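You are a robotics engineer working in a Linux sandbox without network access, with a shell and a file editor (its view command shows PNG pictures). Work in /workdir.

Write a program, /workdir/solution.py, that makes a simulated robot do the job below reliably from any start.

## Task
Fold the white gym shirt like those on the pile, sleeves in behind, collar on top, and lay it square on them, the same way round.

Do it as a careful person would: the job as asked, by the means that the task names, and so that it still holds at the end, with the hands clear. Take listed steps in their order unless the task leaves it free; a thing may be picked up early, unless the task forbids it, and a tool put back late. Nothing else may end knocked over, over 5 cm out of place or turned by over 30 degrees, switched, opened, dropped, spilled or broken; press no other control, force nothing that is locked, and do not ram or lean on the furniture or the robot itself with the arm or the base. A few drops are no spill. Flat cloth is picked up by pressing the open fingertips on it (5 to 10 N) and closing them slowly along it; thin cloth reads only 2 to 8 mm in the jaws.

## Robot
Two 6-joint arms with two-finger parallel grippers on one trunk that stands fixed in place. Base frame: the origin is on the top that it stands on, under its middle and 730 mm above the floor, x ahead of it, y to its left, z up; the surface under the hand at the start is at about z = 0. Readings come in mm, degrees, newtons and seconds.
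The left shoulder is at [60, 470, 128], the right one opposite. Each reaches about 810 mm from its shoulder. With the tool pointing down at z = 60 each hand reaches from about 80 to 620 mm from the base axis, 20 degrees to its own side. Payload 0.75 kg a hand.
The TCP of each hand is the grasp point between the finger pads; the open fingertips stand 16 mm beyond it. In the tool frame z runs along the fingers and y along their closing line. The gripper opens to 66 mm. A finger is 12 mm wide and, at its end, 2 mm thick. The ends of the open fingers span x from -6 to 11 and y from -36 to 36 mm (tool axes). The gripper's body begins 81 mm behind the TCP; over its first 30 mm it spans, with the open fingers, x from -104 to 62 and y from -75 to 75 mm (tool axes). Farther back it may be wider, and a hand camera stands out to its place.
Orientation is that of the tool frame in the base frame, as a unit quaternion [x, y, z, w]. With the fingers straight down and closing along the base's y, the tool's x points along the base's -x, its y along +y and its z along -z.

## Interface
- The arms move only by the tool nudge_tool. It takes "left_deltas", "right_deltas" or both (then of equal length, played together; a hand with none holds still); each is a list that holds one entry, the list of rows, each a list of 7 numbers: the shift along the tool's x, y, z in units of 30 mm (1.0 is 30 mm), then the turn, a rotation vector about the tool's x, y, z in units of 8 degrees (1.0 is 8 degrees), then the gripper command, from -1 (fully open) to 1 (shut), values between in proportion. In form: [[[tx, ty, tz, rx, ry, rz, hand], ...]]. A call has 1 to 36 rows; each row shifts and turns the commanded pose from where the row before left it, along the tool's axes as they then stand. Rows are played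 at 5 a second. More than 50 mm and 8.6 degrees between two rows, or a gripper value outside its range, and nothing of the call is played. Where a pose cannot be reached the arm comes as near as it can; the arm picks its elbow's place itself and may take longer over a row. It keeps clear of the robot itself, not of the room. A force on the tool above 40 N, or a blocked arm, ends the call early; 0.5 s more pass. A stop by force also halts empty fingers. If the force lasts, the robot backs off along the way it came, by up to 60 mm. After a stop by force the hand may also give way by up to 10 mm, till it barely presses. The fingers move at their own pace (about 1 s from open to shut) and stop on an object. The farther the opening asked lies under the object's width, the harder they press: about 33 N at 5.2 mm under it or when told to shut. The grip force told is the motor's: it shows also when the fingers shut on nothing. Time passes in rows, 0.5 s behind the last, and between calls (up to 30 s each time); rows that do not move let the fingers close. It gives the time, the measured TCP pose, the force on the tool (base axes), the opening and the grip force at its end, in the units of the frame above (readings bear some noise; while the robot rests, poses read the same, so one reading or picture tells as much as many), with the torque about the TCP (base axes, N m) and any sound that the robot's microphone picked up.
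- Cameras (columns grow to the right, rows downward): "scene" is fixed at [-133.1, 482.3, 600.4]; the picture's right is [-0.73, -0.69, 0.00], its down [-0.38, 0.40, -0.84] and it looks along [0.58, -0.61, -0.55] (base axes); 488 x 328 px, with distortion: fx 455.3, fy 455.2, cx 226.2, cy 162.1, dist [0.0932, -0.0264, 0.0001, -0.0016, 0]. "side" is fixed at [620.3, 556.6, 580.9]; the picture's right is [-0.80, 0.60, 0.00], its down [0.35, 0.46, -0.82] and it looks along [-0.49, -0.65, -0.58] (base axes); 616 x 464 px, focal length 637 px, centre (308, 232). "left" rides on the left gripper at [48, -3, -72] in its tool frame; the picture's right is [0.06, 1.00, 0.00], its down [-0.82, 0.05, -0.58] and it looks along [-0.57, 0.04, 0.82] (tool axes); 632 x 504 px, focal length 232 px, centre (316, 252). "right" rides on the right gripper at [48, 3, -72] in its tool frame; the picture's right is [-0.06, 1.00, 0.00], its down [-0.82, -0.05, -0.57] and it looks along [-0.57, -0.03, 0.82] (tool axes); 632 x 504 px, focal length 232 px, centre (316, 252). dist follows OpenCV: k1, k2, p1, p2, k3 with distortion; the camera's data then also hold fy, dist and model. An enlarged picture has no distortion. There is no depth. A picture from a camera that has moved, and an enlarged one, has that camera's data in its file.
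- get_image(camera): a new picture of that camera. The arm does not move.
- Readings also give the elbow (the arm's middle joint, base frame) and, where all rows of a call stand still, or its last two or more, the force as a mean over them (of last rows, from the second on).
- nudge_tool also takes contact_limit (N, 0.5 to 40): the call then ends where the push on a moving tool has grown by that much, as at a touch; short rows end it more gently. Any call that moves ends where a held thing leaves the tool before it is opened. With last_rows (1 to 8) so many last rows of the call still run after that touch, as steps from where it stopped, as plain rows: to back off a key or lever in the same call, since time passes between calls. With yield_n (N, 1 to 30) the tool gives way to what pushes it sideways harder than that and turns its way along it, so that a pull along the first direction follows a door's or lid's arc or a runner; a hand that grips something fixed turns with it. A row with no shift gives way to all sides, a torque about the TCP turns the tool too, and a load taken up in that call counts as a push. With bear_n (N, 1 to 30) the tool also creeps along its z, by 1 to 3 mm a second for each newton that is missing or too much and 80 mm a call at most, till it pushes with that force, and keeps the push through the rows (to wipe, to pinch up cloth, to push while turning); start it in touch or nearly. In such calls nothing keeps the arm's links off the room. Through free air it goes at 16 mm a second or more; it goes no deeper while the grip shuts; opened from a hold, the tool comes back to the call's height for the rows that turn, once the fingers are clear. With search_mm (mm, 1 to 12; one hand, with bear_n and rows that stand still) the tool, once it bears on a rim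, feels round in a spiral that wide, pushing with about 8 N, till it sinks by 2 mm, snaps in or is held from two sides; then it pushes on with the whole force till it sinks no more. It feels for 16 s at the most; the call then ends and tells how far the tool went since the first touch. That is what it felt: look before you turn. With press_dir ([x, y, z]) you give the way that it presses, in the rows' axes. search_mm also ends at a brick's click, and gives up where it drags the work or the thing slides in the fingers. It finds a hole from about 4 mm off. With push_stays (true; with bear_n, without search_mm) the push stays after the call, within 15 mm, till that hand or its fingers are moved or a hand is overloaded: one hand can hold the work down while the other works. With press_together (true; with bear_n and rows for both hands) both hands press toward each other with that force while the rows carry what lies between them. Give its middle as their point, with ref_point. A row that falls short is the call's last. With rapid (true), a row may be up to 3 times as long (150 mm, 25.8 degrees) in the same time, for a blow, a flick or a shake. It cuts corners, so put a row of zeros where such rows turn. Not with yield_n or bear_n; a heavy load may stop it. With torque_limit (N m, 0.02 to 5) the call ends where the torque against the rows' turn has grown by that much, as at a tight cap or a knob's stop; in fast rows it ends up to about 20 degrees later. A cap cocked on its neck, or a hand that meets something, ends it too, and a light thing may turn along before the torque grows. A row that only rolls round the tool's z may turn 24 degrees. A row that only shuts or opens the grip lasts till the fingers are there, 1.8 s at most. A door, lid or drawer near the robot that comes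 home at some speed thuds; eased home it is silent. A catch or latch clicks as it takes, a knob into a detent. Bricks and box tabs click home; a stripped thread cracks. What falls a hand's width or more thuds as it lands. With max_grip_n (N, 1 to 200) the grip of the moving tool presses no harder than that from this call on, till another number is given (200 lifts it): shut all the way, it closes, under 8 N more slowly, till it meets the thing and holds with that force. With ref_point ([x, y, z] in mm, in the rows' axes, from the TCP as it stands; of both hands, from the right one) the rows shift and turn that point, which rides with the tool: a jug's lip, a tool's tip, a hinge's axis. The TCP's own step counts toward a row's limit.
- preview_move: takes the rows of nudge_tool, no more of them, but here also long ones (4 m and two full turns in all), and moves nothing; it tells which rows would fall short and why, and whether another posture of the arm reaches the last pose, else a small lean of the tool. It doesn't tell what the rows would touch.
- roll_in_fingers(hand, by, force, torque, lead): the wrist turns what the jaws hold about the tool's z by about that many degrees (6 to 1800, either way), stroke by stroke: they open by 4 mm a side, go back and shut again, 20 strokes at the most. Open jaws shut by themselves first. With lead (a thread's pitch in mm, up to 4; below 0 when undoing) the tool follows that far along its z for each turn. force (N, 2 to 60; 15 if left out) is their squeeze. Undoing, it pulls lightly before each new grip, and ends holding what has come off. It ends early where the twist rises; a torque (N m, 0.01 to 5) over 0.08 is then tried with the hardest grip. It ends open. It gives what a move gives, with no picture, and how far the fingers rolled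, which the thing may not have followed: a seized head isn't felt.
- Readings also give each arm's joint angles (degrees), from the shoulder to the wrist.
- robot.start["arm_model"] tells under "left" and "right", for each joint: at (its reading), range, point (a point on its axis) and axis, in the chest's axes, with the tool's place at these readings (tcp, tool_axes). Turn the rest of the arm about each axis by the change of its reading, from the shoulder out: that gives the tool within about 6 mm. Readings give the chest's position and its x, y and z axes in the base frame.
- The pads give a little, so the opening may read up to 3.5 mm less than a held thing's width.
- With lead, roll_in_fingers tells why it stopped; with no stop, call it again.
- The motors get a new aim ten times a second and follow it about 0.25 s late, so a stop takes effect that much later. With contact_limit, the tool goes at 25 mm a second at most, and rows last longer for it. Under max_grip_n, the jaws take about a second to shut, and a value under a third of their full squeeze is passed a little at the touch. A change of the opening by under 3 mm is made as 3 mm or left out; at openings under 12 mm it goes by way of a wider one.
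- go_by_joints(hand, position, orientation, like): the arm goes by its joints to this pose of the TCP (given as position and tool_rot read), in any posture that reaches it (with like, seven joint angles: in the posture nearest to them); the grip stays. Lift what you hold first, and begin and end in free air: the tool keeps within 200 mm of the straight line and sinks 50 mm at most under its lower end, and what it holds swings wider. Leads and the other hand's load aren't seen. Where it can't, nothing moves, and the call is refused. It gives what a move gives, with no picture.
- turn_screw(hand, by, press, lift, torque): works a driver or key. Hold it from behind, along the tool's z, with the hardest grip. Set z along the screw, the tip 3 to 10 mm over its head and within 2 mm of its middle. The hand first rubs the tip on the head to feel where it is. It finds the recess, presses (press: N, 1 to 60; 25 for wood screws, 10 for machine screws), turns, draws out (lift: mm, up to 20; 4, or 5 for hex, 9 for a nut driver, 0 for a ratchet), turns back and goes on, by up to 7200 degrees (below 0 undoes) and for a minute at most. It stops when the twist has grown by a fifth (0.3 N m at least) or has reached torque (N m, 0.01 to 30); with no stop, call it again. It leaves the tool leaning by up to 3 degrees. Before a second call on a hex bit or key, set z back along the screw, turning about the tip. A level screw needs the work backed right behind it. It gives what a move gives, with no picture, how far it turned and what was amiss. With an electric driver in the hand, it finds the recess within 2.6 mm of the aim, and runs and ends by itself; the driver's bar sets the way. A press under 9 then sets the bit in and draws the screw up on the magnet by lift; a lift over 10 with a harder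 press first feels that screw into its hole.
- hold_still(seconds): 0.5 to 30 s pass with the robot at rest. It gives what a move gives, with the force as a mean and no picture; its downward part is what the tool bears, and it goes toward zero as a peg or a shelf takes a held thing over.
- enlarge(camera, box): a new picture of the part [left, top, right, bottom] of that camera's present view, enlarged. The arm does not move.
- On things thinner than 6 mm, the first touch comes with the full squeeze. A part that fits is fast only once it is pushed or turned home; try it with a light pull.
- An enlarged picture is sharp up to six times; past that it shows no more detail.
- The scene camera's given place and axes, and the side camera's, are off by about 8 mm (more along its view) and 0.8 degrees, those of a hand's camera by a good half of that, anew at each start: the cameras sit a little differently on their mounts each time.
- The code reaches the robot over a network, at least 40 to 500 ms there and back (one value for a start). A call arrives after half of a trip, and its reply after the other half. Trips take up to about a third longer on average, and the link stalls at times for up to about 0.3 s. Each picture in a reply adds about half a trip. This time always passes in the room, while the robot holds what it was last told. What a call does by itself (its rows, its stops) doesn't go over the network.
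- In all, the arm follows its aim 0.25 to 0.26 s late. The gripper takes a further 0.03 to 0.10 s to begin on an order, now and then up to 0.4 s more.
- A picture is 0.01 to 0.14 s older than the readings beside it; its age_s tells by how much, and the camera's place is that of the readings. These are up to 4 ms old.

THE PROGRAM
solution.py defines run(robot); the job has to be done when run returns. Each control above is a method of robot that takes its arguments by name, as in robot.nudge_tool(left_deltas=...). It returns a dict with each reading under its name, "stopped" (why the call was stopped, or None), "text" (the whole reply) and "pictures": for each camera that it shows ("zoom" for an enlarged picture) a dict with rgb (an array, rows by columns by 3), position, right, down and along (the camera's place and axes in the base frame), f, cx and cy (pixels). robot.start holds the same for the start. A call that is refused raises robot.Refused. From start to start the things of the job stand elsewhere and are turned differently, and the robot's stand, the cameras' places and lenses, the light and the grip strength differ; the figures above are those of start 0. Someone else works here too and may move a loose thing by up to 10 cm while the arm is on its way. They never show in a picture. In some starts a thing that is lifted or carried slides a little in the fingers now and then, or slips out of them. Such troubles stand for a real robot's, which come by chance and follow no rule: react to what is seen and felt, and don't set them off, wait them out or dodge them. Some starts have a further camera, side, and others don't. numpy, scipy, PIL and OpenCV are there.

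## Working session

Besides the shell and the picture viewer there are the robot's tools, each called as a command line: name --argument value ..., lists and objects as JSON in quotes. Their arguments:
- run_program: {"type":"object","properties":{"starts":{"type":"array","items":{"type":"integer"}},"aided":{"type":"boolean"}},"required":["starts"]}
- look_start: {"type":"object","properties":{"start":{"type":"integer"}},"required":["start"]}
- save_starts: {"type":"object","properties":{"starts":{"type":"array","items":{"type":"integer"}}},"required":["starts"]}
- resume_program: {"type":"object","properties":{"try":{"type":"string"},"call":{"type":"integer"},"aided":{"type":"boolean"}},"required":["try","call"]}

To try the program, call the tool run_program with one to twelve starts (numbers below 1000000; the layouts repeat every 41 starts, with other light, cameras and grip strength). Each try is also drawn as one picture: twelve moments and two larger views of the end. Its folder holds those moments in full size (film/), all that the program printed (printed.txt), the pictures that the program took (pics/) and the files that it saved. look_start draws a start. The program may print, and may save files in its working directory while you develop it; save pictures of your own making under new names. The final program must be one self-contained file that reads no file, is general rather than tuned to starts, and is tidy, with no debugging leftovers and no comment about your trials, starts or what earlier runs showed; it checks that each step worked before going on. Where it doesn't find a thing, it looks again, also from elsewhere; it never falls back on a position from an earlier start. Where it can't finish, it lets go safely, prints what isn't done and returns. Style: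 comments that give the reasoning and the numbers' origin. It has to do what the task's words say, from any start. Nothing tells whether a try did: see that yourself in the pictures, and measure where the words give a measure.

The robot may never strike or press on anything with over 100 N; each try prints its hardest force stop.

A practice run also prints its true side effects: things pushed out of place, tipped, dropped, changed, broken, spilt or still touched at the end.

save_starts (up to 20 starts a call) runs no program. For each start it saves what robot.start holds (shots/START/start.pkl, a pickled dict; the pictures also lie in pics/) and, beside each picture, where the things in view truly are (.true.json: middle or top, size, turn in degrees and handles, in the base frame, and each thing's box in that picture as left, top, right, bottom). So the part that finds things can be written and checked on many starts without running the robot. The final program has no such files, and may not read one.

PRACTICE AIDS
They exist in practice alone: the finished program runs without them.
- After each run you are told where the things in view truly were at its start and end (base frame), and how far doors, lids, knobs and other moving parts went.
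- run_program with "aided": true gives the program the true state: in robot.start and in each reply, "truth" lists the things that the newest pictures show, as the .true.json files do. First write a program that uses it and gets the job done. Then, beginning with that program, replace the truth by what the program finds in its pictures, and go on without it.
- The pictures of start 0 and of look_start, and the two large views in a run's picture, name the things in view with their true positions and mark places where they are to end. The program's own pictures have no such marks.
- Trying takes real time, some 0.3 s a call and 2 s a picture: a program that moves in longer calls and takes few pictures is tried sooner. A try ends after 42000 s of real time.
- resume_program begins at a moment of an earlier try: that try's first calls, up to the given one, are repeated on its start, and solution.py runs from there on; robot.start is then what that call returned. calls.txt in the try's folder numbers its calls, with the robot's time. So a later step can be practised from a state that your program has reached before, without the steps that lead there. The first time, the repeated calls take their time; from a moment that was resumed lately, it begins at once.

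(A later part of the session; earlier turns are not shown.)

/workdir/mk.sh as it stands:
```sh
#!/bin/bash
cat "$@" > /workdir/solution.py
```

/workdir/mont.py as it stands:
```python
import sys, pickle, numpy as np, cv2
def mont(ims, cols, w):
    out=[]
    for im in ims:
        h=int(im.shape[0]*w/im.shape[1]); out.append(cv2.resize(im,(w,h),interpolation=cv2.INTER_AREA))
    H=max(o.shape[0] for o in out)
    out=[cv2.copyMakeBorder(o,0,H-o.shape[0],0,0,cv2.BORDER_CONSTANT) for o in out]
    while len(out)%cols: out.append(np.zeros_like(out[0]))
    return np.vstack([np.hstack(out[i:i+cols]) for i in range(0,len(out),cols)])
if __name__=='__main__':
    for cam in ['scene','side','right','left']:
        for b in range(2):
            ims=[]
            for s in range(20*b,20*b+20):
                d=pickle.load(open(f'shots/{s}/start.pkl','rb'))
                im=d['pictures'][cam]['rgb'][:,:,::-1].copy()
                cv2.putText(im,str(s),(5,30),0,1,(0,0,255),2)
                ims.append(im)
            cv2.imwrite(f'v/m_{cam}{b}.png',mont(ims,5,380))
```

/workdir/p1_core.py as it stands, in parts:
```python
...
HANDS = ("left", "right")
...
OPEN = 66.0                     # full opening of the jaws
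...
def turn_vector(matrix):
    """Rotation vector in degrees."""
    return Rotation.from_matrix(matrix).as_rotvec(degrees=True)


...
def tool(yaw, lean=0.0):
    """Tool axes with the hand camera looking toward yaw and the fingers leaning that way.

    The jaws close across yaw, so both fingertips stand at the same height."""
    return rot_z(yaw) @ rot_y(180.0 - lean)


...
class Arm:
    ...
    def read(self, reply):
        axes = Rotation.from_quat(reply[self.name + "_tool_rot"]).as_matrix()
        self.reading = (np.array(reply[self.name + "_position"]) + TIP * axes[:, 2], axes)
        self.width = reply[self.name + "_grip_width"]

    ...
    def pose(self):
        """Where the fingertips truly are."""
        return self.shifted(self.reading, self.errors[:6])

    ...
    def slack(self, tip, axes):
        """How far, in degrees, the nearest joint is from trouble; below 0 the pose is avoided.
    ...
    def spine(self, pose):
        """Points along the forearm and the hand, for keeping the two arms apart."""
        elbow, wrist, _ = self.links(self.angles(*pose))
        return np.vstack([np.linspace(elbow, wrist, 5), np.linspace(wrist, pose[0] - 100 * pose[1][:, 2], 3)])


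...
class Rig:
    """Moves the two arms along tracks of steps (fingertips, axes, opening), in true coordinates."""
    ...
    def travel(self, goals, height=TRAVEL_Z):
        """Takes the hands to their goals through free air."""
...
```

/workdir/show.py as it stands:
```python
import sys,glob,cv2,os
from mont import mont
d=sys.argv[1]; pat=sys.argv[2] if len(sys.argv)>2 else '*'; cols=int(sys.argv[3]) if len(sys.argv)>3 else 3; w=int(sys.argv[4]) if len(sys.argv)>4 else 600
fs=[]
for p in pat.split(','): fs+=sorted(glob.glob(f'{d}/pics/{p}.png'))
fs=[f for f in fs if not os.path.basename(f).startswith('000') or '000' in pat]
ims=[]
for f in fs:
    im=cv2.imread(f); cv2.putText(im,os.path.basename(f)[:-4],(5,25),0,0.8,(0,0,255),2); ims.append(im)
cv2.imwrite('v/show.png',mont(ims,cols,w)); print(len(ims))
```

View /workdir/start0/pics/000_scene.png

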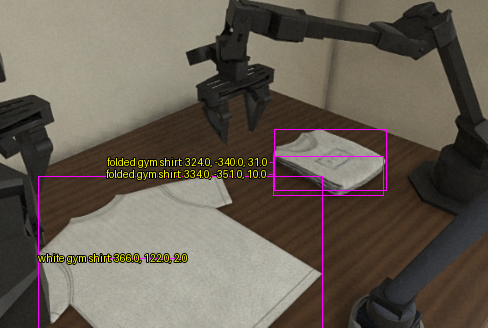

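View /workdir/start0/pics/000_side.png

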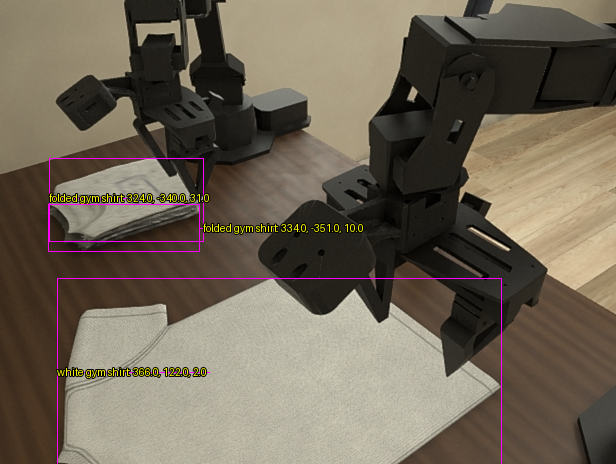

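```bash
cd /workdir && cat lib0.py lib1.py lib2.py e2.py e3.py; ls runs/007_start41 runs/007_start41/pics | head -80; cat tools_overview.py
```

```text
import numpy as np, cv2, pickle, time
from scipy.spatial.transform import Rotation as Rot
HANDS=('left','right')
def unit(v):
    v=np.asarray(v,float); return v/np.linalg.norm(v)
def rz(deg): return Rot.from_euler('z',deg,degrees=True).as_matrix()
def ry(deg): return Rot.from_euler('y',deg,degrees=True).as_matrix()
def rx(deg): return Rot.from_euler('x',deg,degrees=True).as_matrix()
DOWN=np.diag([-1.,1.,-1.])
def ori(yaw,lean=0.,roll=0.):
    """yaw 0: closing along base y, camera looks to +x. lean>0: fingers point toward yaw dir."""
    return rz(yaw)@ry(-lean)@rx(roll)@DOWN
def grip(mm): return float(np.clip(1-2*mm/66.,-1,1))
class Bot:
    def __init__(s,robot):
        s.r=robot; s.last=robot.start; s.cmd={}; s.g={}
        for h in HANDS:
            s.cmd[h]=s.pose(h); s.g[h]=-1. if s.last[h+'_grip_width']>60 else (1. if s.last[h+'_finger_force']>5 else grip(s.last[h+'_grip_width']))
    def pose(s,h):
        return np.array(s.last[h+'_position'],float),Rot.from_quat(s.last[h+'_tool_rot']).as_matrix()
    def brief(s,tag,hs=HANDS):
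        r=s.last
        for h in hs:
            p,R=s.pose(h); cp,cR=s.cmd[h]
            print('%s %s t=%.1f p=%s err=%s rot=%s F=%s w=%.1f ff=%.1f'%(tag,h[0],r['t'],np.round(p,1),np.round(p-cp,1),np.round(Rot.from_matrix(R@cR.T).as_rotvec(degrees=True),1),r.get(h+'_mean force',r[h+'_ft_force']),r[h+'_grip_width'],r[h+'_finger_force']), 'STOP '+str(r['stopped']) if r['stopped'] else '')
    def play(s,paths,**kw):
        """paths: hand -> list of (p,R,g)"""
        n=max(len(v) for v in paths.values())
        paths={h:list(v)+[v[-1]]*(n-len(v)) for h,v in paths.items()}
        for i0 in range(0,n,36):
            args={}
            for h,v in paths.items():
                p,R=s.cmd[h]; rows=[]
                for q,Q,g in v[i0:i0+36]:
                    rows.append([*map(float,R.T@(q-p)/30),*map(float,Rot.from_matrix(R.T@Q).as_rotvec(degrees=True)/8),float(g)])
                    p,R=np.array(q,float),Q
                s.cmd[h]=(p,R); s.g[h]=g; args[h+'_deltas']=[rows]
            s.last=s.r.nudge_tool(**args,**kw)
            if s.last['stopped']: break
        return s.last
    def line(s,h,p=None,R=None,g=None,step=30,n=None,frm=None):
        p0,R0,g0=frm if frm else (*s.cmd[h],s.g[h])
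        p=p0 if p is None else np.array(p,float); R=R0 if R is None else R; g=g0 if g is None else g
        rv=Rot.from_matrix(R0.T@R).as_rotvec()
        n=n or s.nrows(h,p,R,step,frm)
        return [(p0+(p-p0)*k/n,R0@Rot.from_rotvec(rv*k/n).as_matrix(),g0+(g-g0)*k/n) for k in range(1,n+1)]
    def nrows(s,h,p,R,step,frm=None):
        p0,R0=frm[:2] if frm else s.cmd[h]
        return int(max(1,np.ceil(np.linalg.norm(np.array(p)-p0)/step),np.ceil(np.degrees(Rot.from_matrix(R0.T@R).magnitude())/8)))
    def go(s,h,p=None,R=None,g=None,step=30,n=None,**kw):
        return s.play({h:s.line(h,p,R,g,step,n)},**kw)
    def go2(s,tg,step=30,n=None,**kw):
        n=n or max(s.nrows(h,t[0],t[1] if t[1] is not None else s.cmd[h][1],step) for h,t in tg.items())
        return s.play({h:s.line(h,*t,n=n) for h,t in tg.items()},**kw)
    def pic(s,cam):
        r=s.r.get_image(camera=cam); s.truth=r.get('truth'); return r['pictures'][cam]
    def shirt(s):
        for t in s.truth or []:
            if t['name'].startswith('white'): return {k:t[k] for k in t if k not in('name','box','corners')}
TIP=15.
T0=[time.time()]
def zax(R): return R[:,2]
def tcp_of(tip,R): return np.array(tip,float)-TIP*R[:,2]
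class Exp(Bot):
    def __init__(s,robot):
        super().__init__(robot); s.truth=robot.start.get('truth'); s.z0={'left':2.,'right':2.}
    def play(s,paths,**kw):
        t=time.time(); t0=s.last.get('t',0); r=super().play(paths,**kw)
        print('   [call sim %.1f wall %.0f]'%(r['t']-t0,time.time()-t),[l for l in r['text'].split('\n') if not l.startswith(('left_','right_','chest','t:','left joints','right joints'))])
        return r
    def resync(s,h):
        s.cmd[h]=(s.pose(h)[0],s.cmd[h][1])
    def tip(s,h):
        p,R=s.pose(h); return p+TIP*R[:,2]
    def poly(s,h,pts,step=30):
        """pts: (tip,R,g,n)"""
        out=[]; frm=(*s.cmd[h],s.g[h])
        for tip,R,g,n in pts:
            R=frm[1] if R is None else R
            p=frm[0] if tip is None else tcp_of(tip,R)
            seg=s.line(h,p,R,g,step,max(n or 0,s.nrows(h,p,R,48,frm)) if n else None,frm); out+=seg; frm=seg[-1]
        return out
    def hover(s,tg,open_mm,zs=70):
        paths={}
        for h,(xy,R) in tg.items():
            paths[h]=s.poly(h,[([*xy,zs],R,grip(open_mm),None)],45)
        n=max(map(len,paths.values()))
        for h,(xy,R) in tg.items():
            paths[h]=s.poly(h,[([*xy,zs],R,grip(open_mm),n),([*xy,25],R,None,2),([*xy,8],R,None,2)])
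        s.play(paths); s.brief('hover',tg)
    def press(s,hs,n=5,force=6):
        R=s.cmd[hs[0]][1]
        s.play({h:[(*s.cmd[h],s.g[h])]*n for h in hs},bear_n=force); s.brief('press',hs)
    def shut(s,hs,n=3,force=6):
        s.play({h:s.line(h,g=1,n=n) for h in hs},bear_n=force); s.brief('shut',hs)
        for h in hs: s.resync(h)
    def look(s,cams=('scene','side')):
        for c in cams: s.pic(c)
        print(s.shirt())
def frame(t):
    oc=np.array(t['own_corners'])[:,:2]; o=(oc[0]+oc[1])/2; a=unit((oc[2]+oc[3])/2-o); n=np.array([-a[1],a[0]])
    return (lambda u,v:o+u*a+v*n),np.degrees(np.arctan2(a[1],a[0]))
def arc(b,h,p0,p1,height,R1,n,zend=14):
    R0=b.cmd[h][1]; rv=Rot.from_matrix(R0.T@R1).as_rotvec(); pts=[]
    for k in range(1,n+1):
        f=k/n; a=np.pi*f; w=0.5*(1-np.cos(a))*0.6+0.4*f
        pts.append(([*(p0+(p1-p0)*w),2+(zend-2)*w+height*np.sin(a)],R0@Rot.from_rotvec(rv*f).as_matrix(),None,1))
    return pts
def release(b,h,tip,R,op=30,back=50):
    tip=np.array(tip,float)
    return [(None,None,None,1),(None,None,grip(op),1),(tip-R[:,2]*25,None,None,2),(tip-R[:,2]*back+[0,0,30],None,None,2)]
SH={'left':np.array([60.,470,128]),'right':np.array([60.,-470,128])}
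def joints(h,p,R):
    """q1,q2,q4,q5,q6,q7 and wrist distance"""
    sg=-1 if h=='left' else 1
    w=np.asarray(p,float)-199.7*R[:,2]-SH[h]; d=np.linalg.norm(w); az=np.degrees(np.arctan2(w[1],w[0]))
    a,b=305.9,300.; dd=min(d,a+b-1e-3)
    el=np.degrees(np.arctan2(np.hypot(w[0],w[1]),w[2]))
    up=el-np.degrees(np.arccos(np.clip((a*a+dd*dd-b*b)/(2*a*dd),-1,1))); fo=el+np.degrees(np.arccos(np.clip((b*b+dd*dd-a*a)/(2*b*dd),-1,1)))
    F=rz(az)@ry(fo); M=F.T@R
    q6=np.degrees(np.arccos(np.clip(M[2,2],-1,1))); q5=np.degrees(np.arctan2(M[1,2],M[0,2]))
    N=(rz(q5)@ry(q6)).T@M; q7=np.degrees(np.arctan2(N[1,0],N[0,0]))
    return np.array([sg*az,up-11.3,fo-up+11.3,sg*q5,q6,sg*q7]),d
def margin(h,p,R):
    q,d=joints(h,p,R)
    return min((596-d)/4,68-q[1],q[1]+60,150-q[2],122-q[4],q[4]-15,168-abs(q[5]),120-abs(q[3]))
def fold1(b,h,p0,p1,R0,R1,height,op=30,n=12,tag=''):
    b.hover({h:(p0,R0)},op); b.press([h]); b.shut([h]); b.pic(h)
    p0m=b.tip(h)[:2]
    b.play({h:b.poly(h,arc(b,h,p0m,p1,height,R1,n))}); b.brief('over',[h]); b.look(('scene','side',h))
    b.play({h:b.poly(h,release(b,h,[*p1,14],R1))}); b.brief('rel',[h])
    b.look()
def run(robot):
    print('wall',time.time())
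    b=Exp(robot); P,ang=frame(b.shirt()); key=round(robot.start['pictures']['scene']['position'][0])
    L,Rr='left','right'
    if key==689:
        b.go(Rr,[300,-330,220],ori(0),step=45)
        fold1(b,L,P(272,200),P(272,-12),ori(ang),ori(ang,0,32),70)
        fold1(b,L,P(20,155),P(20,33),ori(ang),ori(ang,0,40),40,n=8)
        b.go(L,[200,350,280],ori(-30),-1,step=45); b.look(('scene','side',L))
    if key==629:
        b.go(Rr,[300,-330,220],ori(0),step=45)
        fold1(b,L,P(335,235),P(335,-47),ori(ang+90,20),ori(ang+90,-20),95,n=14)
        b.go(L,[200,350,280],ori(-30),-1,step=45); b.look(('scene','side',L))
    if key==95:
        a0={L:P(330,110),Rr:P(70,-110)}
        Rs={L:ori(-30),Rr:ori(45)}
        b.hover({h:(a0[h],Rs[h]) for h in HANDS},40); b.press(HANDS,force=3)
        for h in HANDS: b.resync(h)
        c=P(200,0); paths={}
        for h in HANDS:
            p,R=b.cmd[h]; paths[h]=[]
            for k in range(1,16):
                Q=rz(45*k/15); paths[h].append((Q@(p-[*c,0])+[*c,0]+np.array([20,20,0])*k/15,Q@R,b.g[h]))
        b.play(paths,bear_n=3); b.brief('slid'); b.look()
        for h in HANDS: b.resync(h)
        b.go2({h:(b.cmd[h][0]+[0,0,100],None) for h in HANDS},step=45); b.brief('up'); b.look(('scene','side',L,Rr))
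    print('wall',time.time())
def run(robot):
    t00=time.time()
    b=Bot(robot); t=[t for t in robot.start['truth'] if 'neck' in t][0]; c=np.array(t['centre'],float)
    rng=np.random.default_rng(int(abs(robot.start['left_position'][0])*10))
    log=[]
    def rec(h):
        p=b.pic(h); log.append((h,{k:v for k,v in b.last.items() if k not in('pictures','text','truth')},p,b.cmd[h]))
    park={'left':[200,400,260],'right':[200,-400,260]}
    b.go2({h:(park[h],ori(0)) for h in HANDS},step=45)
    for h in HANDS:
        n=0
        while n<9:
            p=np.array([rng.uniform(150,480),rng.uniform(-150,330),rng.uniform(150,380)])
            aim=c+[*rng.uniform(-80,80,2),0]-p; az=np.degrees(np.arctan2(aim[1],aim[0]))+rng.uniform(-30,30)
            lean=np.degrees(np.arctan2(np.hypot(*aim[:2]),-aim[2]))-rng.uniform(0,20)
            R=ori(az,lean,rng.uniform(-15,15))
            if abs(az)>100 or abs(lean)>45 or p[0]<220 and abs(p[1])<180: continue
            if min(margin(h,q,Q) for q,Q,g in b.line(h,p,R,n=10))<3: continue
            b.go(h,p,R,step=45); b.brief('v',[h]); n+=1
            if n%3==0:
                b.last=robot.hold_still(seconds=0.5); b.brief('   +.5',[h])
            rec(h)
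        b.go(h,park[h],ori(0),step=45)
    h='right'
    for p,n in (([340,-25,100],12),([340,-25,190],3),([340,-25,100],3)):
        b.go(h,p,ori(45),n=max(n,b.nrows(h,p,ori(45),45))); b.brief('lag',[h])
        for i in range(3): b.last=robot.hold_still(seconds=0.5); b.brief('   +.5',[h])
    print(b.last['right_joint angles'],joints(h,*b.pose(h)))
    pickle.dump((t,robot.start['arm_model'],log),open('views.pkl','wb')); print('wall',t00,time.time()-t00)
_run=run
def run(robot):
    import io,contextlib
    f=open('log.txt','w')
    with contextlib.redirect_stdout(f): _run(robot)
    f.close()
runs/007_start41:
calls.txt
film
film.png
pics
printed.txt
solution.py

runs/007_start41/pics:
000_left.json
000_left.png
000_right.json
000_right.png
000_scene.json
000_scene.png
000_side.json
000_side.png
007_left.json
007_left.png
009_scene.json
009_scene.png
010_side.json
010_side.png
011_left.json
011_left.png
013_scene.json
013_scene.png
014_side.json
014_side.png
019_left.json
019_left.png
021_scene.json
021_scene.png
022_side.json
022_side.png
023_left.json
023_left.png
025_scene.json
025_scene.png
026_side.json
026_side.png
028_scene.json
028_scene.png
029_side.json
029_side.png
030_left.json
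030_left.png
import pickle, json, glob, numpy as np, cv2
for s in range(40):
    d=pickle.load(open(f'shots/{s}/start.pkl','rb'))
    th={}
    things=[]
    for f in glob.glob(f'shots/{s}/pics/*.true.json'):
        for t in json.load(open(f))['things']:
            k=(t['name'],tuple(t['centre']))
            if k not in th: th[k]=t
    print('== ',s,list(d['pictures']), 'L',d['left_position'],'R',d['right_position'],'scene',d['pictures']['scene']['position'], d['pictures']['scene']['rgb'].shape[:2], d['arm_model']['left']['point'][1])
    for k,t in th.items():
        if 'corners' in t:
            oc=np.array(t['own_corners']); n=np.array(t['neck']); hm=(oc[0]+oc[1])/2
            ax=n-hm
            print('   ',t['name'],t['centre'],'hemw %.0f len %.0f span %.0f ang %.0f'%(np.linalg.norm(oc[0]-oc[1]),np.linalg.norm(ax),np.linalg.norm(oc[2]-oc[3]),np.degrees(np.arctan2(ax[1],ax[0]))),'hem',hm[:2],'neck',n[:2])
        else: print('   ',t['name'],t['centre'],t.get('size'),t.get('yaw'),t.get('foot_top_z'))
```

```bash
cd /workdir && ls runs/004_start0/pics runs/005_start0/pics | head -60; python3 show.py runs/007_start41 '*scene,*side' 3 620; python3 tools_overview.py | grep -v '^==' | cut -c1-170 | grep -v ' 10.0\]' | head -130
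```

```text
runs/004_start0/pics:
000_left.json
000_left.png
000_right.json
000_right.png
000_scene.json
000_scene.png
000_side.json
000_side.png
001_zoom.json
001_zoom.png
011_right.json
011_right.png

runs/005_start0/pics:
000_left.json
000_left.png
000_right.json
000_right.png
000_scene.json
000_scene.png
000_side.json
000_side.png
019_left.json
019_left.png
029_left.json
029_left.png
032_left.json
032_left.png
034_left.json
034_left.png
035_side.json
035_side.png
037_left.json
037_left.png
038_side.json
038_side.png
039_scene.json
039_scene.png
044_left.json
044_left.png
045_side.json
045_side.png
046_scene.json
046_scene.png
10
    white gym shirt [366.0, 122.0, 2.0] hemw 333 len 434 span 505 ang 1 hem [135.  119.5] neck [569. 125.]
    peg basket [362.0, 520.0, 35.0] [110.0, 200.0, 70.0] -90.0 [0.0, 70.0]
    folded gym shirt [324.0, -340.0, 31.0] [189.0, 229.0, 21.0] -93.0 [21.0, 42.0]
    white gym shirt [416.0, 35.0, 2.0] hemw 333 len 434 span 504 ang 9 hem [187.5  -2.5] neck [616.  68.]
    peg basket [312.0, 470.0, 35.0] [110.0, 200.0, 70.0] -90.0 [0.0, 70.0]
    folded gym shirt [399.0, -407.0, 31.0] [189.0, 229.0, 21.0] -75.0 [21.0, 42.0]
    white gym shirt [376.0, 120.0, 2.0] hemw 333 len 434 span 504 ang 2 hem [145.  110.5] neck [579. 129.]
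    folded gym shirt [218.0, -269.0, 31.0] [189.0, 229.0, 21.0] -92.0 [21.0, 42.0]
    peg basket [312.0, 570.0, 35.0] [110.0, 200.0, 70.0] -90.0 [0.0, 70.0]
    white gym shirt [386.0, 15.0, 2.0] hemw 333 len 434 span 504 ang 7 hem [156.5 -14. ] neck [587.  40.]
    peg basket [312.0, 470.0, 35.0] [110.0, 200.0, 70.0] -90.0 [0.0, 70.0]
    folded gym shirt [328.0, -445.0, 31.0] [189.0, 229.0, 21.0] -98.0 [21.0, 42.0]
    white gym shirt [424.0, 106.0, 2.0] hemw 332 len 435 span 504 ang -8 hem [195.  139.5] neck [625.  77.]
    folded gym shirt [276.0, -285.0, 31.0] [189.0, 229.0, 21.0] -98.0 [21.0, 42.0]
    peg basket [362.0, 520.0, 35.0] [110.0, 200.0, 70.0] -90.0 [0.0, 70.0]
    white gym shirt [437.0, 92.0, 2.0] hemw 333 len 434 span 504 ang -2 hem [206.   99.5] neck [640.  85.]
    peg basket [362.0, 470.0, 35.0] [110.0, 200.0, 70.0] -90.0 [0.0, 70.0]
    folded gym shirt [331.0, -371.0, 31.0] [189.0, 229.0, 21.0] -96.0 [21.0, 42.0]
    white gym shirt [371.0, 56.0, 2.0] hemw 333 len 434 span 505 ang -22 hem [155.5 141.5] neck [559. -19.]
    peg basket [312.0, 470.0, 35.0] [110.0, 200.0, 70.0] -90.0 [0.0, 70.0]
    folded gym shirt [395.0, -409.0, 31.0] [189.0, 229.0, 21.0] -76.0 [21.0, 42.0]
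    white gym shirt [379.0, 98.0, 2.0] hemw 332 len 434 span 504 ang 1 hem [148.  94.] neck [582. 102.]
    folded gym shirt [291.0, -322.0, 31.0] [189.0, 229.0, 21.0] -115.0 [21.0, 42.0]
    peg basket [362.0, 520.0, 35.0] [110.0, 200.0, 70.0] -90.0 [0.0, 70.0]
    white gym shirt [376.0, 100.0, 2.0] hemw 333 len 435 span 504 ang 8 hem [147.  66.] neck [577. 130.]
    folded gym shirt [275.0, -315.0, 31.0] [189.0, 229.0, 21.0] -73.0 [21.0, 42.0]
    peg basket [362.0, 520.0, 35.0] [110.0, 200.0, 70.0] -90.0 [0.0, 70.0]
    white gym shirt [399.0, 128.0, 2.0] hemw 333 len 434 span 505 ang -11 hem [171.5 170.5] neck [598.  91.]
    peg basket [312.0, 570.0, 35.0] [110.0, 200.0, 70.0] -90.0 [0.0, 70.0]
    folded gym shirt [370.0, -293.0, 31.0] [189.0, 229.0, 21.0] -96.0 [21.0, 42.0]
    white gym shirt [414.0, 177.0, 2.0] hemw 332 len 434 span 505 ang 8 hem [185.  144.5] neck [615. 205.]
    folded gym shirt [238.0, -241.0, 31.0] [189.0, 229.0, 21.0] -109.0 [21.0, 42.0]
    peg basket [362.0, 570.0, 35.0] [110.0, 200.0, 70.0] -90.0 [0.0, 70.0]
    white gym shirt [416.0, 111.0, 2.0] hemw 333 len 434 span 505 ang -24 hem [204.5 207. ] neck [600.  28.]
    folded gym shirt [178.0, -245.0, 31.0] [189.0, 229.0, 21.0] -94.0 [21.0, 42.0]
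    peg basket [362.0, 520.0, 35.0] [110.0, 200.0, 70.0] -90.0 [0.0, 70.0]
    white gym shirt [365.0, 170.0, 2.0] hemw 334 len 435 span 505 ang 21 hem [148.  89.] neck [555. 242.]
    peg basket [312.0, 570.0, 35.0] [110.0, 200.0, 70.0] -90.0 [0.0, 70.0]
    folded gym shirt [259.0, -235.0, 31.0] [189.0, 229.0, 21.0] -82.0 [21.0, 42.0]
    white gym shirt [373.0, 74.0, 2.0] hemw 333 len 435 span 504 ang 6 hem [142.5  50.5] neck [575.  94.]
    peg basket [362.0, 520.0, 35.0] [110.0, 200.0, 70.0] -90.0 [0.0, 70.0]
    folded gym shirt [295.0, -388.0, 31.0] [189.0, 229.0, 21.0] -98.0 [21.0, 42.0]
    white gym shirt [347.0, 102.0, 2.0] hemw 333 len 435 span 505 ang -8 hem [117.5 134. ] neck [548.  75.]
    folded gym shirt [246.0, -242.0, 31.0] [189.0, 229.0, 21.0] -67.0 [21.0, 42.0]
    peg basket [362.0, 520.0, 35.0] [110.0, 200.0, 70.0] -90.0 [0.0, 70.0]
    white gym shirt [319.0, 147.0, 2.0] hemw 332 len 435 span 505 ang -7 hem [ 89. 174.] neck [521. 124.]
    folded gym shirt [331.0, -289.0, 31.0] [189.0, 229.0, 21.0] -74.0 [21.0, 42.0]
    peg basket [312.0, 520.0, 35.0] [110.0, 200.0, 70.0] -90.0 [0.0, 70.0]
    white gym shirt [355.0, 66.0, 2.0] hemw 333 len 434 span 505 ang 1 hem [124.   63.5] neck [558.  69.]
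    folded gym shirt [279.0, -260.0, 31.0] [189.0, 229.0, 21.0] -77.0 [21.0, 42.0]
    peg basket [362.0, 520.0, 35.0] [110.0, 200.0, 70.0] -90.0 [0.0, 70.0]
    white gym shirt [290.0, 126.0, 2.0] hemw 333 len 434 span 504 ang 8 hem [60.5 95. ] neck [491. 153.]
    peg basket [312.0, 570.0, 35.0] [110.0, 200.0, 70.0] -90.0 [0.0, 70.0]
    folded gym shirt [139.0, -260.0, 31.0] [189.0, 229.0, 21.0] -98.0 [21.0, 42.0]
    white gym shirt [374.0, 39.0, 2.0] hemw 333 len 435 span 505 ang -16 hem [151.5 104. ] neck [569. -17.]
    peg basket [312.0, 470.0, 35.0] [110.0, 200.0, 70.0] -90.0 [0.0, 70.0]
    folded gym shirt [363.0, -354.0, 31.0] [189.0, 229.0, 21.0] -86.0 [21.0, 42.0]
    white gym shirt [371.0, 116.0, 2.0] hemw 333 len 435 span 506 ang -10 hem [143. 156.] neck [571.  81.]
    folded gym shirt [211.0, -263.0, 31.0] [189.0, 229.0, 21.0] -104.0 [21.0, 42.0]
    peg basket [362.0, 570.0, 35.0] [110.0, 200.0, 70.0] -90.0 [0.0, 70.0]
    white gym shirt [344.0, 62.0, 2.0] hemw 333 len 434 span 504 ang -2 hem [113.   71.5] neck [547.  53.]
    folded gym shirt [274.0, -377.0, 31.0] [189.0, 229.0, 21.0] -79.0 [21.0, 42.0]
    peg basket [362.0, 520.0, 35.0] [110.0, 200.0, 70.0] -90.0 [0.0, 70.0]
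    white gym shirt [356.0, 144.0, 2.0] hemw 333 len 434 span 504 ang -12 hem [130.  193.5] neck [554. 100.]
    folded gym shirt [298.0, -245.0, 31.0] [189.0, 229.0, 21.0] -100.0 [21.0, 42.0]
    peg basket [362.0, 570.0, 35.0] [110.0, 200.0, 70.0] -90.0 [0.0, 70.0]
    white gym shirt [429.0, 44.0, 2.0] hemw 333 len 435 span 505 ang -9 hem [200.   78.5] neck [630.  14.]
    folded gym shirt [310.0, -362.0, 31.0] [189.0, 229.0, 21.0] -88.0 [21.0, 42.0]
    peg basket [362.0, 470.0, 35.0] [110.0, 200.0, 70.0] -90.0 [0.0, 70.0]
    white gym shirt [342.0, 111.0, 2.0] hemw 333 len 434 span 504 ang 17 hem [120.5  42. ] neck [535. 171.]
    folded gym shirt [322.0, -308.0, 31.0] [189.0, 229.0, 21.0] -118.0 [21.0, 42.0]
    peg basket [362.0, 520.0, 35.0] [110.0, 200.0, 70.0] -90.0 [0.0, 70.0]
    white gym shirt [343.0, 118.0, 2.0] hemw 333 len 435 span 506 ang -12 hem [116. 165.] neck [542.  77.]
    folded gym shirt [435.0, -301.0, 31.0] [189.0, 229.0, 21.0] -102.0 [21.0, 42.0]
    peg basket [362.0, 520.0, 35.0] [110.0, 200.0, 70.0] -90.0 [0.0, 70.0]
    white gym shirt [362.0, 65.0, 2.0] hemw 332 len 434 span 505 ang -25 hem [151.5 162. ] neck [546. -19.]
    folded gym shirt [321.0, -415.0, 31.0] [189.0, 229.0, 21.0] -108.0 [21.0, 42.0]
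    peg basket [362.0, 470.0, 35.0] [110.0, 200.0, 70.0] -90.0 [0.0, 70.0]
    white gym shirt [456.0, 48.0, 2.0] hemw 333 len 435 span 505 ang 2 hem [224.5  39.5] neck [659.  56.]
    folded gym shirt [398.0, -356.0, 31.0] [189.0, 229.0, 21.0] -99.0 [21.0, 42.0]
    peg basket [362.0, 520.0, 35.0] [110.0, 200.0, 70.0] -90.0 [0.0, 70.0]
    white gym shirt [311.0, 72.0, 2.0] hemw 332 len 435 span 505 ang -3 hem [80. 83.] neck [514.  62.]
    peg basket [312.0, 470.0, 35.0] [110.0, 200.0, 70.0] -90.0 [0.0, 70.0]
    folded gym shirt [315.0, -386.0, 31.0] [189.0, 229.0, 21.0] -80.0 [21.0, 42.0]
    white gym shirt [404.0, 129.0, 2.0] hemw 334 len 434 span 504 ang 11 hem [177.   83.5] neck [603. 169.]
    folded gym shirt [211.0, -249.0, 31.0] [189.0, 229.0, 21.0] -77.0 [21.0, 42.0]
    peg basket [362.0, 520.0, 35.0] [110.0, 200.0, 70.0] -90.0 [0.0, 70.0]
    white gym shirt [339.0, 84.0, 2.0] hemw 333 len 435 span 505 ang -8 hem [109.5 116. ] neck [540.  57.]
    peg basket [362.0, 520.0, 35.0] [110.0, 200.0, 70.0] -90.0 [0.0, 70.0]
    folded gym shirt [401.0, -396.0, 31.0] [189.0, 229.0, 21.0] -62.0 [21.0, 42.0]
    white gym shirt [327.0, 107.0, 2.0] hemw 333 len 435 span 505 ang 2 hem [ 95.5 100.5] neck [530. 113.]
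    peg basket [312.0, 470.0, 35.0] [110.0, 200.0, 70.0] -90.0 [0.0, 70.0]
    folded gym shirt [337.0, -442.0, 31.0] [189.0, 229.0, 21.0] -112.0 [21.0, 42.0]
    white gym shirt [421.0, 177.0, 2.0] hemw 333 len 434 span 505 ang -8 hem [192. 210.] neck [622. 148.]
    peg basket [362.0, 570.0, 35.0] [110.0, 200.0, 70.0] -90.0 [0.0, 70.0]
    folded gym shirt [396.0, -267.0, 31.0] [189.0, 229.0, 21.0] -108.0 [21.0, 42.0]
    white gym shirt [380.0, 185.0, 2.0] hemw 333 len 435 span 505 ang 14 hem [155.  128.5] neck [577. 233.]
    folded gym shirt [168.0, -194.0, 31.0] [189.0, 229.0, 21.0] -120.0 [21.0, 42.0]
    peg basket [312.0, 570.0, 35.0] [110.0, 200.0, 70.0] -90.0 [0.0, 70.0]
    white gym shirt [332.0, 103.0, 2.0] hemw 333 len 435 span 505 ang -16 hem [109.5 168. ] neck [527.  47.]
    peg basket [362.0, 520.0, 35.0] [110.0, 200.0, 70.0] -90.0 [0.0, 70.0]
    folded gym shirt [288.0, -297.0, 31.0] [189.0, 229.0, 21.0] -81.0 [21.0, 42.0]
    white gym shirt [378.0, 128.0, 2.0] hemw 333 len 435 span 505 ang -2 hem [146.5 136.5] neck [581. 120.]
    folded gym shirt [211.0, -167.0, 31.0] [189.0, 229.0, 21.0] -68.0 [21.0, 42.0]
    peg basket [362.0, 570.0, 35.0] [110.0, 200.0, 70.0] -90.0 [0.0, 70.0]
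    white gym shirt [365.0, 84.0, 2.0] hemw 333 len 434 span 505 ang 11 hem [137.5  40.5] neck [564. 123.]
    peg basket [362.0, 520.0, 35.0] [110.0, 200.0, 70.0] -90.0 [0.0, 70.0]
    folded gym shirt [386.0, -349.0, 31.0] [189.0, 229.0, 21.0] -83.0 [21.0, 42.0]
    white gym shirt [342.0, 80.0, 2.0] hemw 333 len 435 span 504 ang 4 hem [111.  65.] neck [545.  92.]
    folded gym shirt [210.0, -239.0, 31.0] [189.0, 229.0, 21.0] -62.0 [21.0, 42.0]
    peg basket [362.0, 520.0, 35.0] [110.0, 200.0, 70.0] -90.0 [0.0, 70.0]
    white gym shirt [435.0, 48.0, 2.0] hemw 333 len 434 span 504 ang -4 hem [204.  65.] neck [637.  34.]
    folded gym shirt [191.0, -239.0, 31.0] [189.0, 229.0, 21.0] -98.0 [21.0, 42.0]
    peg basket [362.0, 520.0, 35.0] [110.0, 200.0, 70.0] -90.0 [0.0, 70.0]
    white gym shirt [416.0, 43.0, 2.0] hemw 333 len 434 span 505 ang 3 hem [185.   32.5] neck [619.  53.]
    folded gym shirt [287.0, -295.0, 31.0] [189.0, 229.0, 21.0] -95.0 [21.0, 42.0]
    peg basket [362.0, 520.0, 35.0] [110.0, 200.0, 70.0] -90.0 [0.0, 70.0]
    white gym shirt [401.0, 69.0, 2.0] hemw 333 len 435 span 505 ang 3 hem [169.5  57.5] neck [604.  80.]
    folded gym shirt [321.0, -321.0, 31.0] [189.0, 229.0, 21.0] -92.0 [21.0, 42.0]
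    peg basket [312.0, 470.0, 35.0] [110.0, 200.0, 70.0] -90.0 [0.0, 70.0]
```

View /workdir/v/show.png

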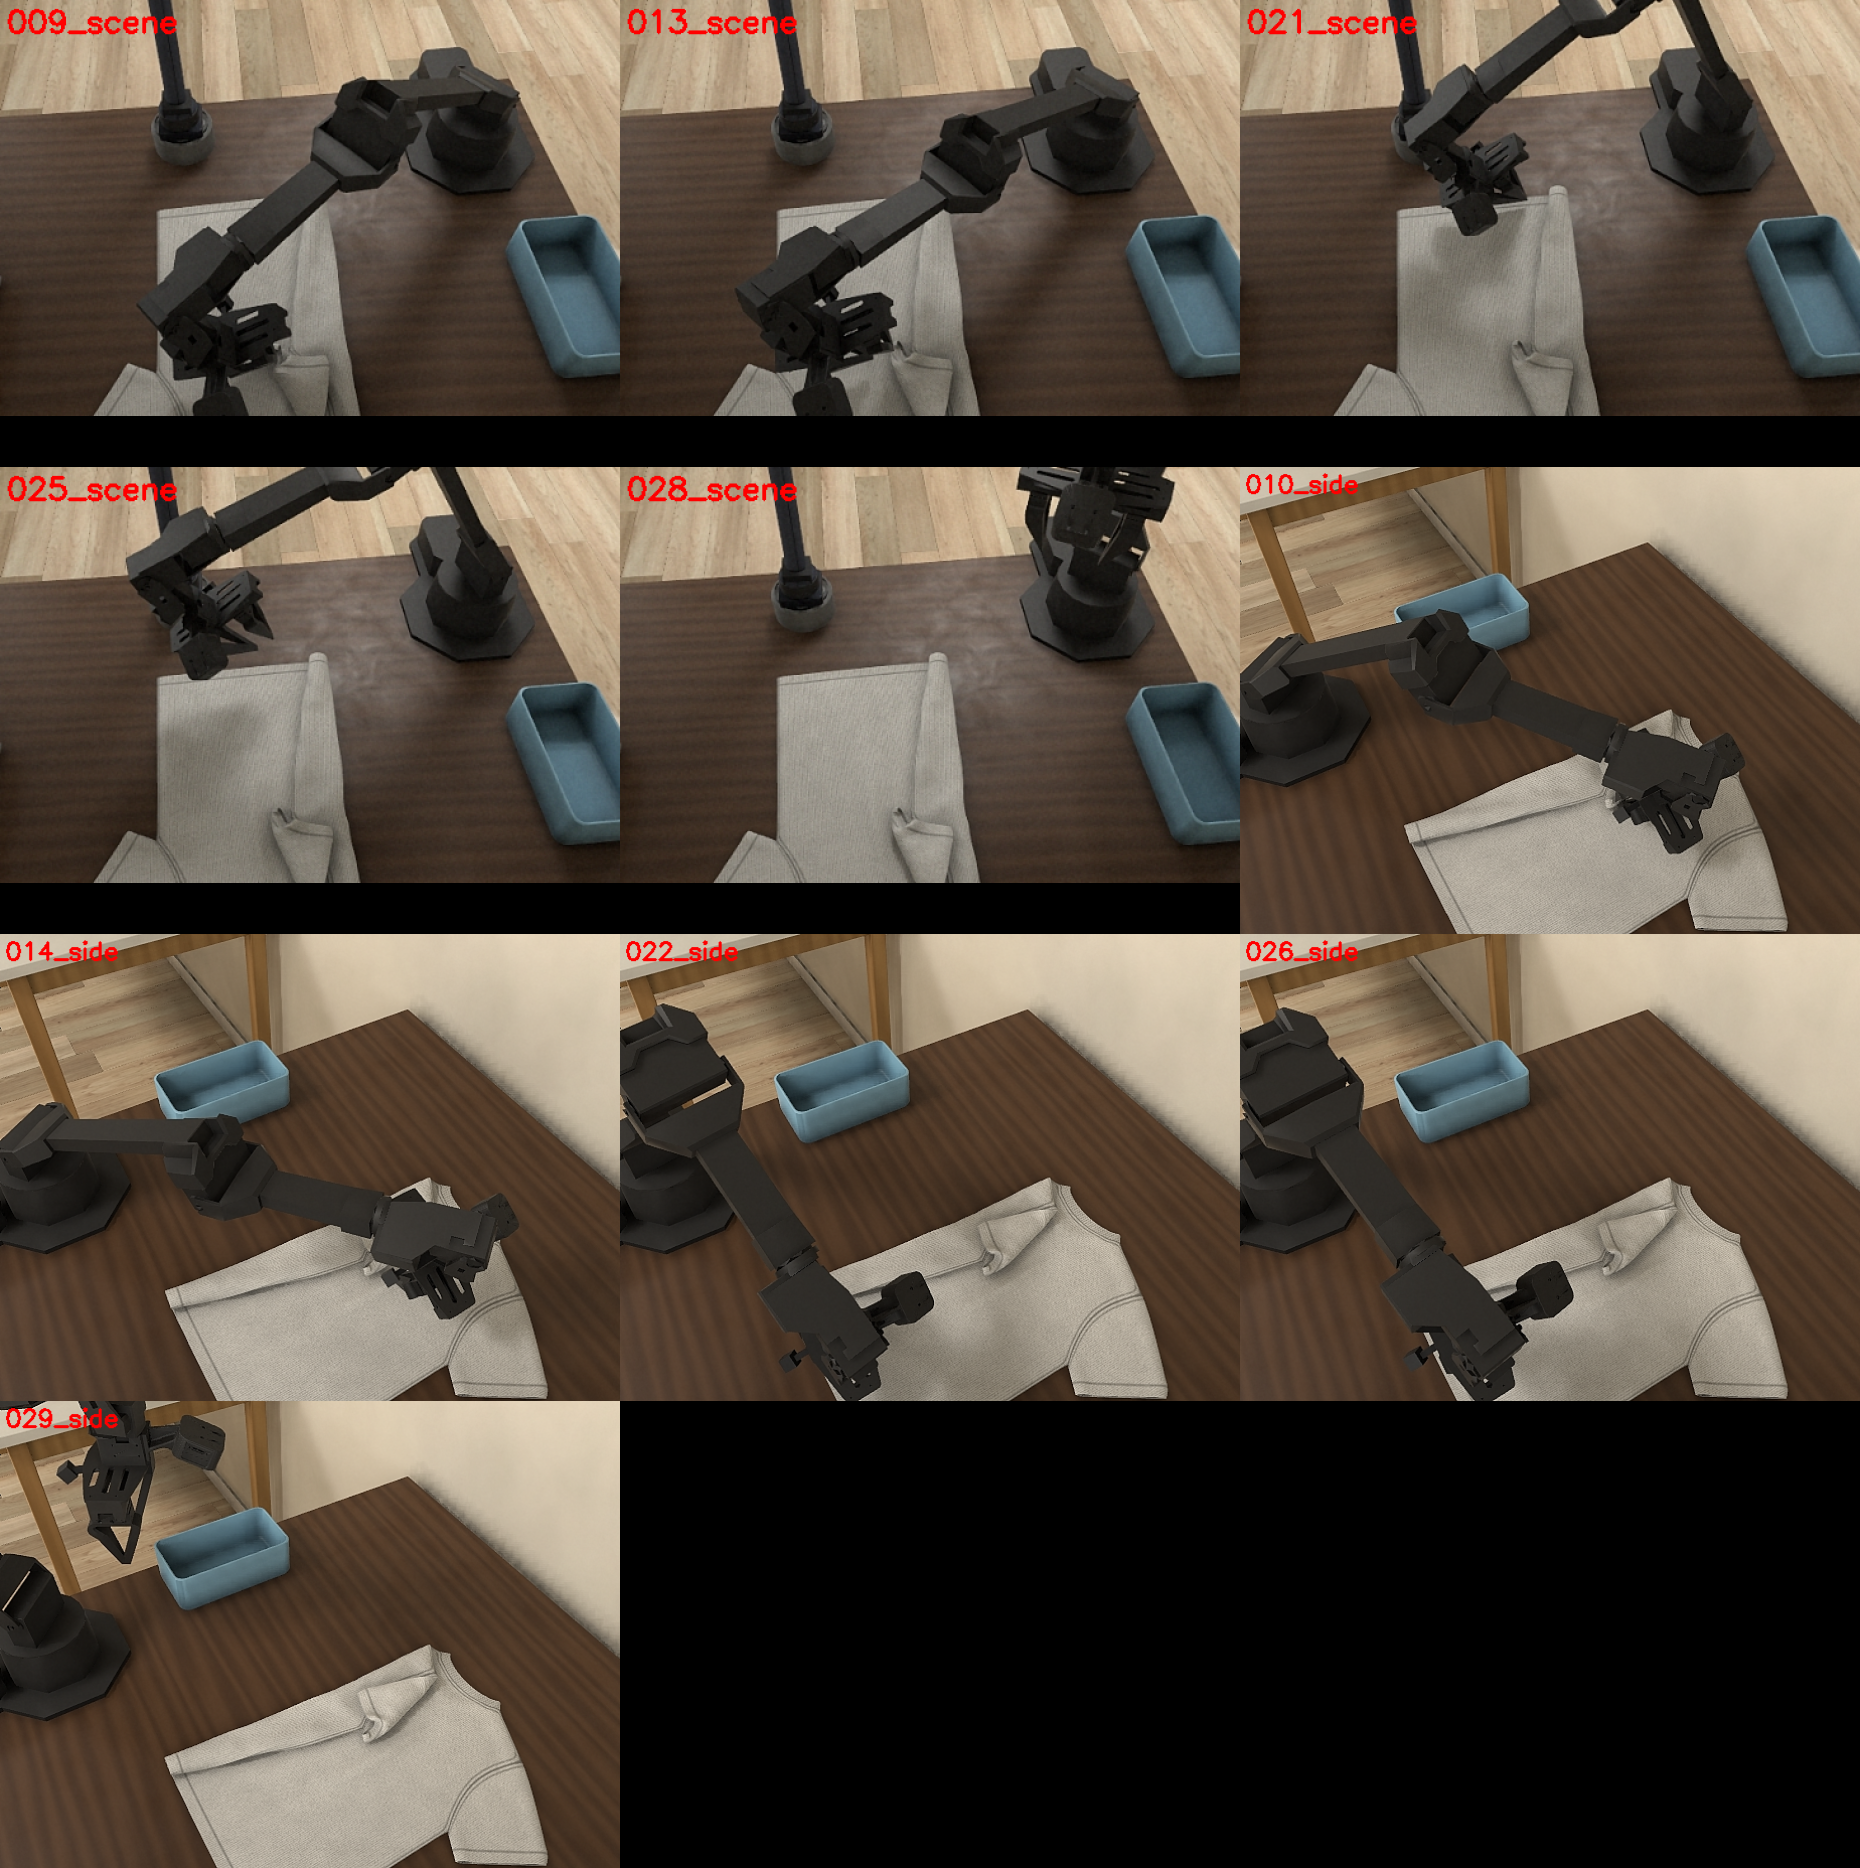

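```bash
cd /workdir && cat runs/008_start0/pics/$(ls runs/008_start0/pics | grep json | grep -v true | sed -n 8p); echo
cat > dev.py <<'E'

# ---------------------------------------------------------------- DEV ONLY
import pickle, time, contextlib, traceback
np.set_printoptions(precision=1, suppress=True, linewidth=200)
class Spy:
    def __init__(s, robot):
        s._r = robot; s.start = robot.start; s.Refused = robot.Refused; s.n = 0; s.t = 0; s.w0 = time.time(); s.truth = robot.start.get('truth')
    def __getattr__(s, name):
        def call(**kw):
            w = time.time(); r = getattr(s._r, name)(**kw); s.n += 1
            if r.get('truth'): s.truth = r['truth']
            if name in ('get_image', 'enlarge'):
                print('  #%d pic %s' % (s.n, kw['camera'])); return r
            hs = [h for h in HANDS if h + '_deltas' in kw]
            print('  #%d %s rows=%d %s t=%.1f (+%.1f) wall=%.0f' % (s.n, name, len(kw[hs[0] + '_deltas'][0]) if hs else 0,
                  {k: v for k, v in kw.items() if 'deltas' not in k}, r.get('t', 0), r.get('t', 0) - s.t, time.time() - s.w0),
                  *[l for l in r['text'].split('\n') if not l.startswith(('left', 'right', 'chest', 't:'))])
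            s.t = r.get('t', s.t); s.last = r
            return r
        return call
_call0 = Rig._call
def _call(self, told, options):
    ok = _call0(self, told, options); r = self.robot.last
    for h in told:
        a = self.arms[h]
        print('      %s tip %s err %s rot %s F %s w %.1f' % (h[0], a.pose[0], a.reading[0] - told[h][-1][0], turn_vector(a.reading[1] @ told[h][-1][1].T), np.array(r[h + '_ft_force']), a.width))
    return ok
Rig._call = _call
_run = run
def run(robot):
    with open('log.txt', 'w') as f, contextlib.redirect_stdout(f):
        spy = Spy(robot)
        try: _run(spy)
        except Exception: traceback.print_exc(file=f)
        print('END t=%.0f wall=%.0f' % (spy.t, time.time() - spy.w0))
E
cat > e4.py <<'E'
SURVEY = [{"left": ((230, 260, 330), -30, 12), "right": ((250, -320, 330), 0, 0)},
          {"left": ((380, 330, 280), -90, 10), "right": ((330, -230, 320), -80, 0)},
          {"left": ((330, 110, 170), -10, 5), "right": ((300, -350, 300), 60, 8)},
          {"left": ((320, 300, 320), 50, 5), "right": ((230, -130, 330), 30, 15)},
          {"left": ((190, 350, 220), -60, 0), "right": ((380, -60, 200), 90, 12)},
          {"left": ((400, 330, 250), -20, 10), "right": ((280, 0, 170), 0, 0)}]
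def run(robot):
    rig = Rig(robot); pics = []
    for stop in SURVEY:
        rig.travel({h: (np.array(p, float), tool(y, l), OPEN) for h, (p, y, l) in stop.items()})
        for h in stop:
            pics.append((h, robot.get_image(camera=h)["pictures"][h]))
    pickle.dump(({k: v for k, v in robot.start.items()}, pics), open('views.pkl', 'wb'))
E
cat > t2.py <<'E'
import pickle
exec(open('p1_core.py').read()+open('e4.py').read())
np.set_printoptions(precision=1,suppress=True,linewidth=200)
class R:
    def __init__(s,st): s.start=st
for s in (0,1,5,17):
    rig=Rig(R(pickle.load(open(f'shots/{s}/start.pkl','rb'))))
    def play(tracks,**k):
        gap=min(np.linalg.norm(rig.arms['left'].spine(a[:2])[:,None]-rig.arms['right'].spine(b[:2]),axis=2).min() for a,b in zip(tracks['left'],tracks['right']))
        print(s,len(tracks['left']),'gap %.0f'%gap,[round(min(rig.arms[h].slack(*p[:2]) for p in t),1) for h,t in tracks.items()])
        for h,t in tracks.items(): rig.arms[h].command=t[-1][:2]
    rig.play=play
    for stop in SURVEY: rig.travel({h: (np.array(p, float), tool(y, l), OPEN) for h, (p, y, l) in stop.items()})
import glob
P=np.array([[*d['left_position'],*d['right_position']] for d in (pickle.load(open(f'shots/{s}/start.pkl','rb')) for s in range(40))]); print(P.min(0),P.max(0))
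E
python3 t2.py
```

```text
{"position": [405.1, 256.1, 287.0], "right": [0.9951, -0.0168, -0.0969], "down": [0.0431, -0.8114, 0.5829], "along": [-0.0884, -0.5843, -0.8068], "f": 231.9, "cx": 316.0, "cy": 252.0, "age_s": 0.042}
0 9 gap 405 [np.float64(22.2), np.float64(10.7)]
0 12 gap 565 [np.float64(22.4), np.float64(10.7)]
0 20 gap 476 [np.float64(25.2), np.float64(11.5)]
0 9 gap 442 [np.float64(13.5), np.float64(23.4)]
0 16 gap 417 [np.float64(14.4), np.float64(24.0)]
0 13 gap 347 [np.float64(28.6), np.float64(14.1)]
1 8 gap 387 [np.float64(22.2), np.float64(10.7)]
1 12 gap 565 [np.float64(22.4), np.float64(10.7)]
1 20 gap 476 [np.float64(25.1), np.float64(11.4)]
1 9 gap 442 [np.float64(13.5), np.float64(23.4)]
1 16 gap 417 [np.float64(14.4), np.float64(23.9)]
1 13 gap 347 [np.float64(28.5), np.float64(14.0)]
5 8 gap 382 [np.float64(22.2), np.float64(10.7)]
5 12 gap 565 [np.float64(22.3), np.float64(10.7)]
5 20 gap 476 [np.float64(25.1), np.float64(11.4)]
5 9 gap 442 [np.float64(13.4), np.float64(23.4)]
5 16 gap 417 [np.float64(14.3), np.float64(23.8)]
5 13 gap 347 [np.float64(28.5), np.float64(13.9)]
17 10 gap 436 [np.float64(17.5), np.float64(5.1)]
17 12 gap 565 [np.float64(22.4), np.float64(10.7)]
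17 20 gap 476 [np.float64(25.1), np.float64(11.5)]
17 9 gap 442 [np.float64(13.4), np.float64(23.4)]
17 16 gap 417 [np.float64(14.4), np.float64(23.9)]
17 13 gap 347 [np.float64(28.5), np.float64(14.0)]
[ 275.3  151.4  207.3  277.3 -469.9  204.3] [425.3 435.9 337.  395.9   9.7 250.3]
```

```bash
cd /workdir && ./mk.sh p1_core.py e4.py dev.py
```

```text
(no output)
```

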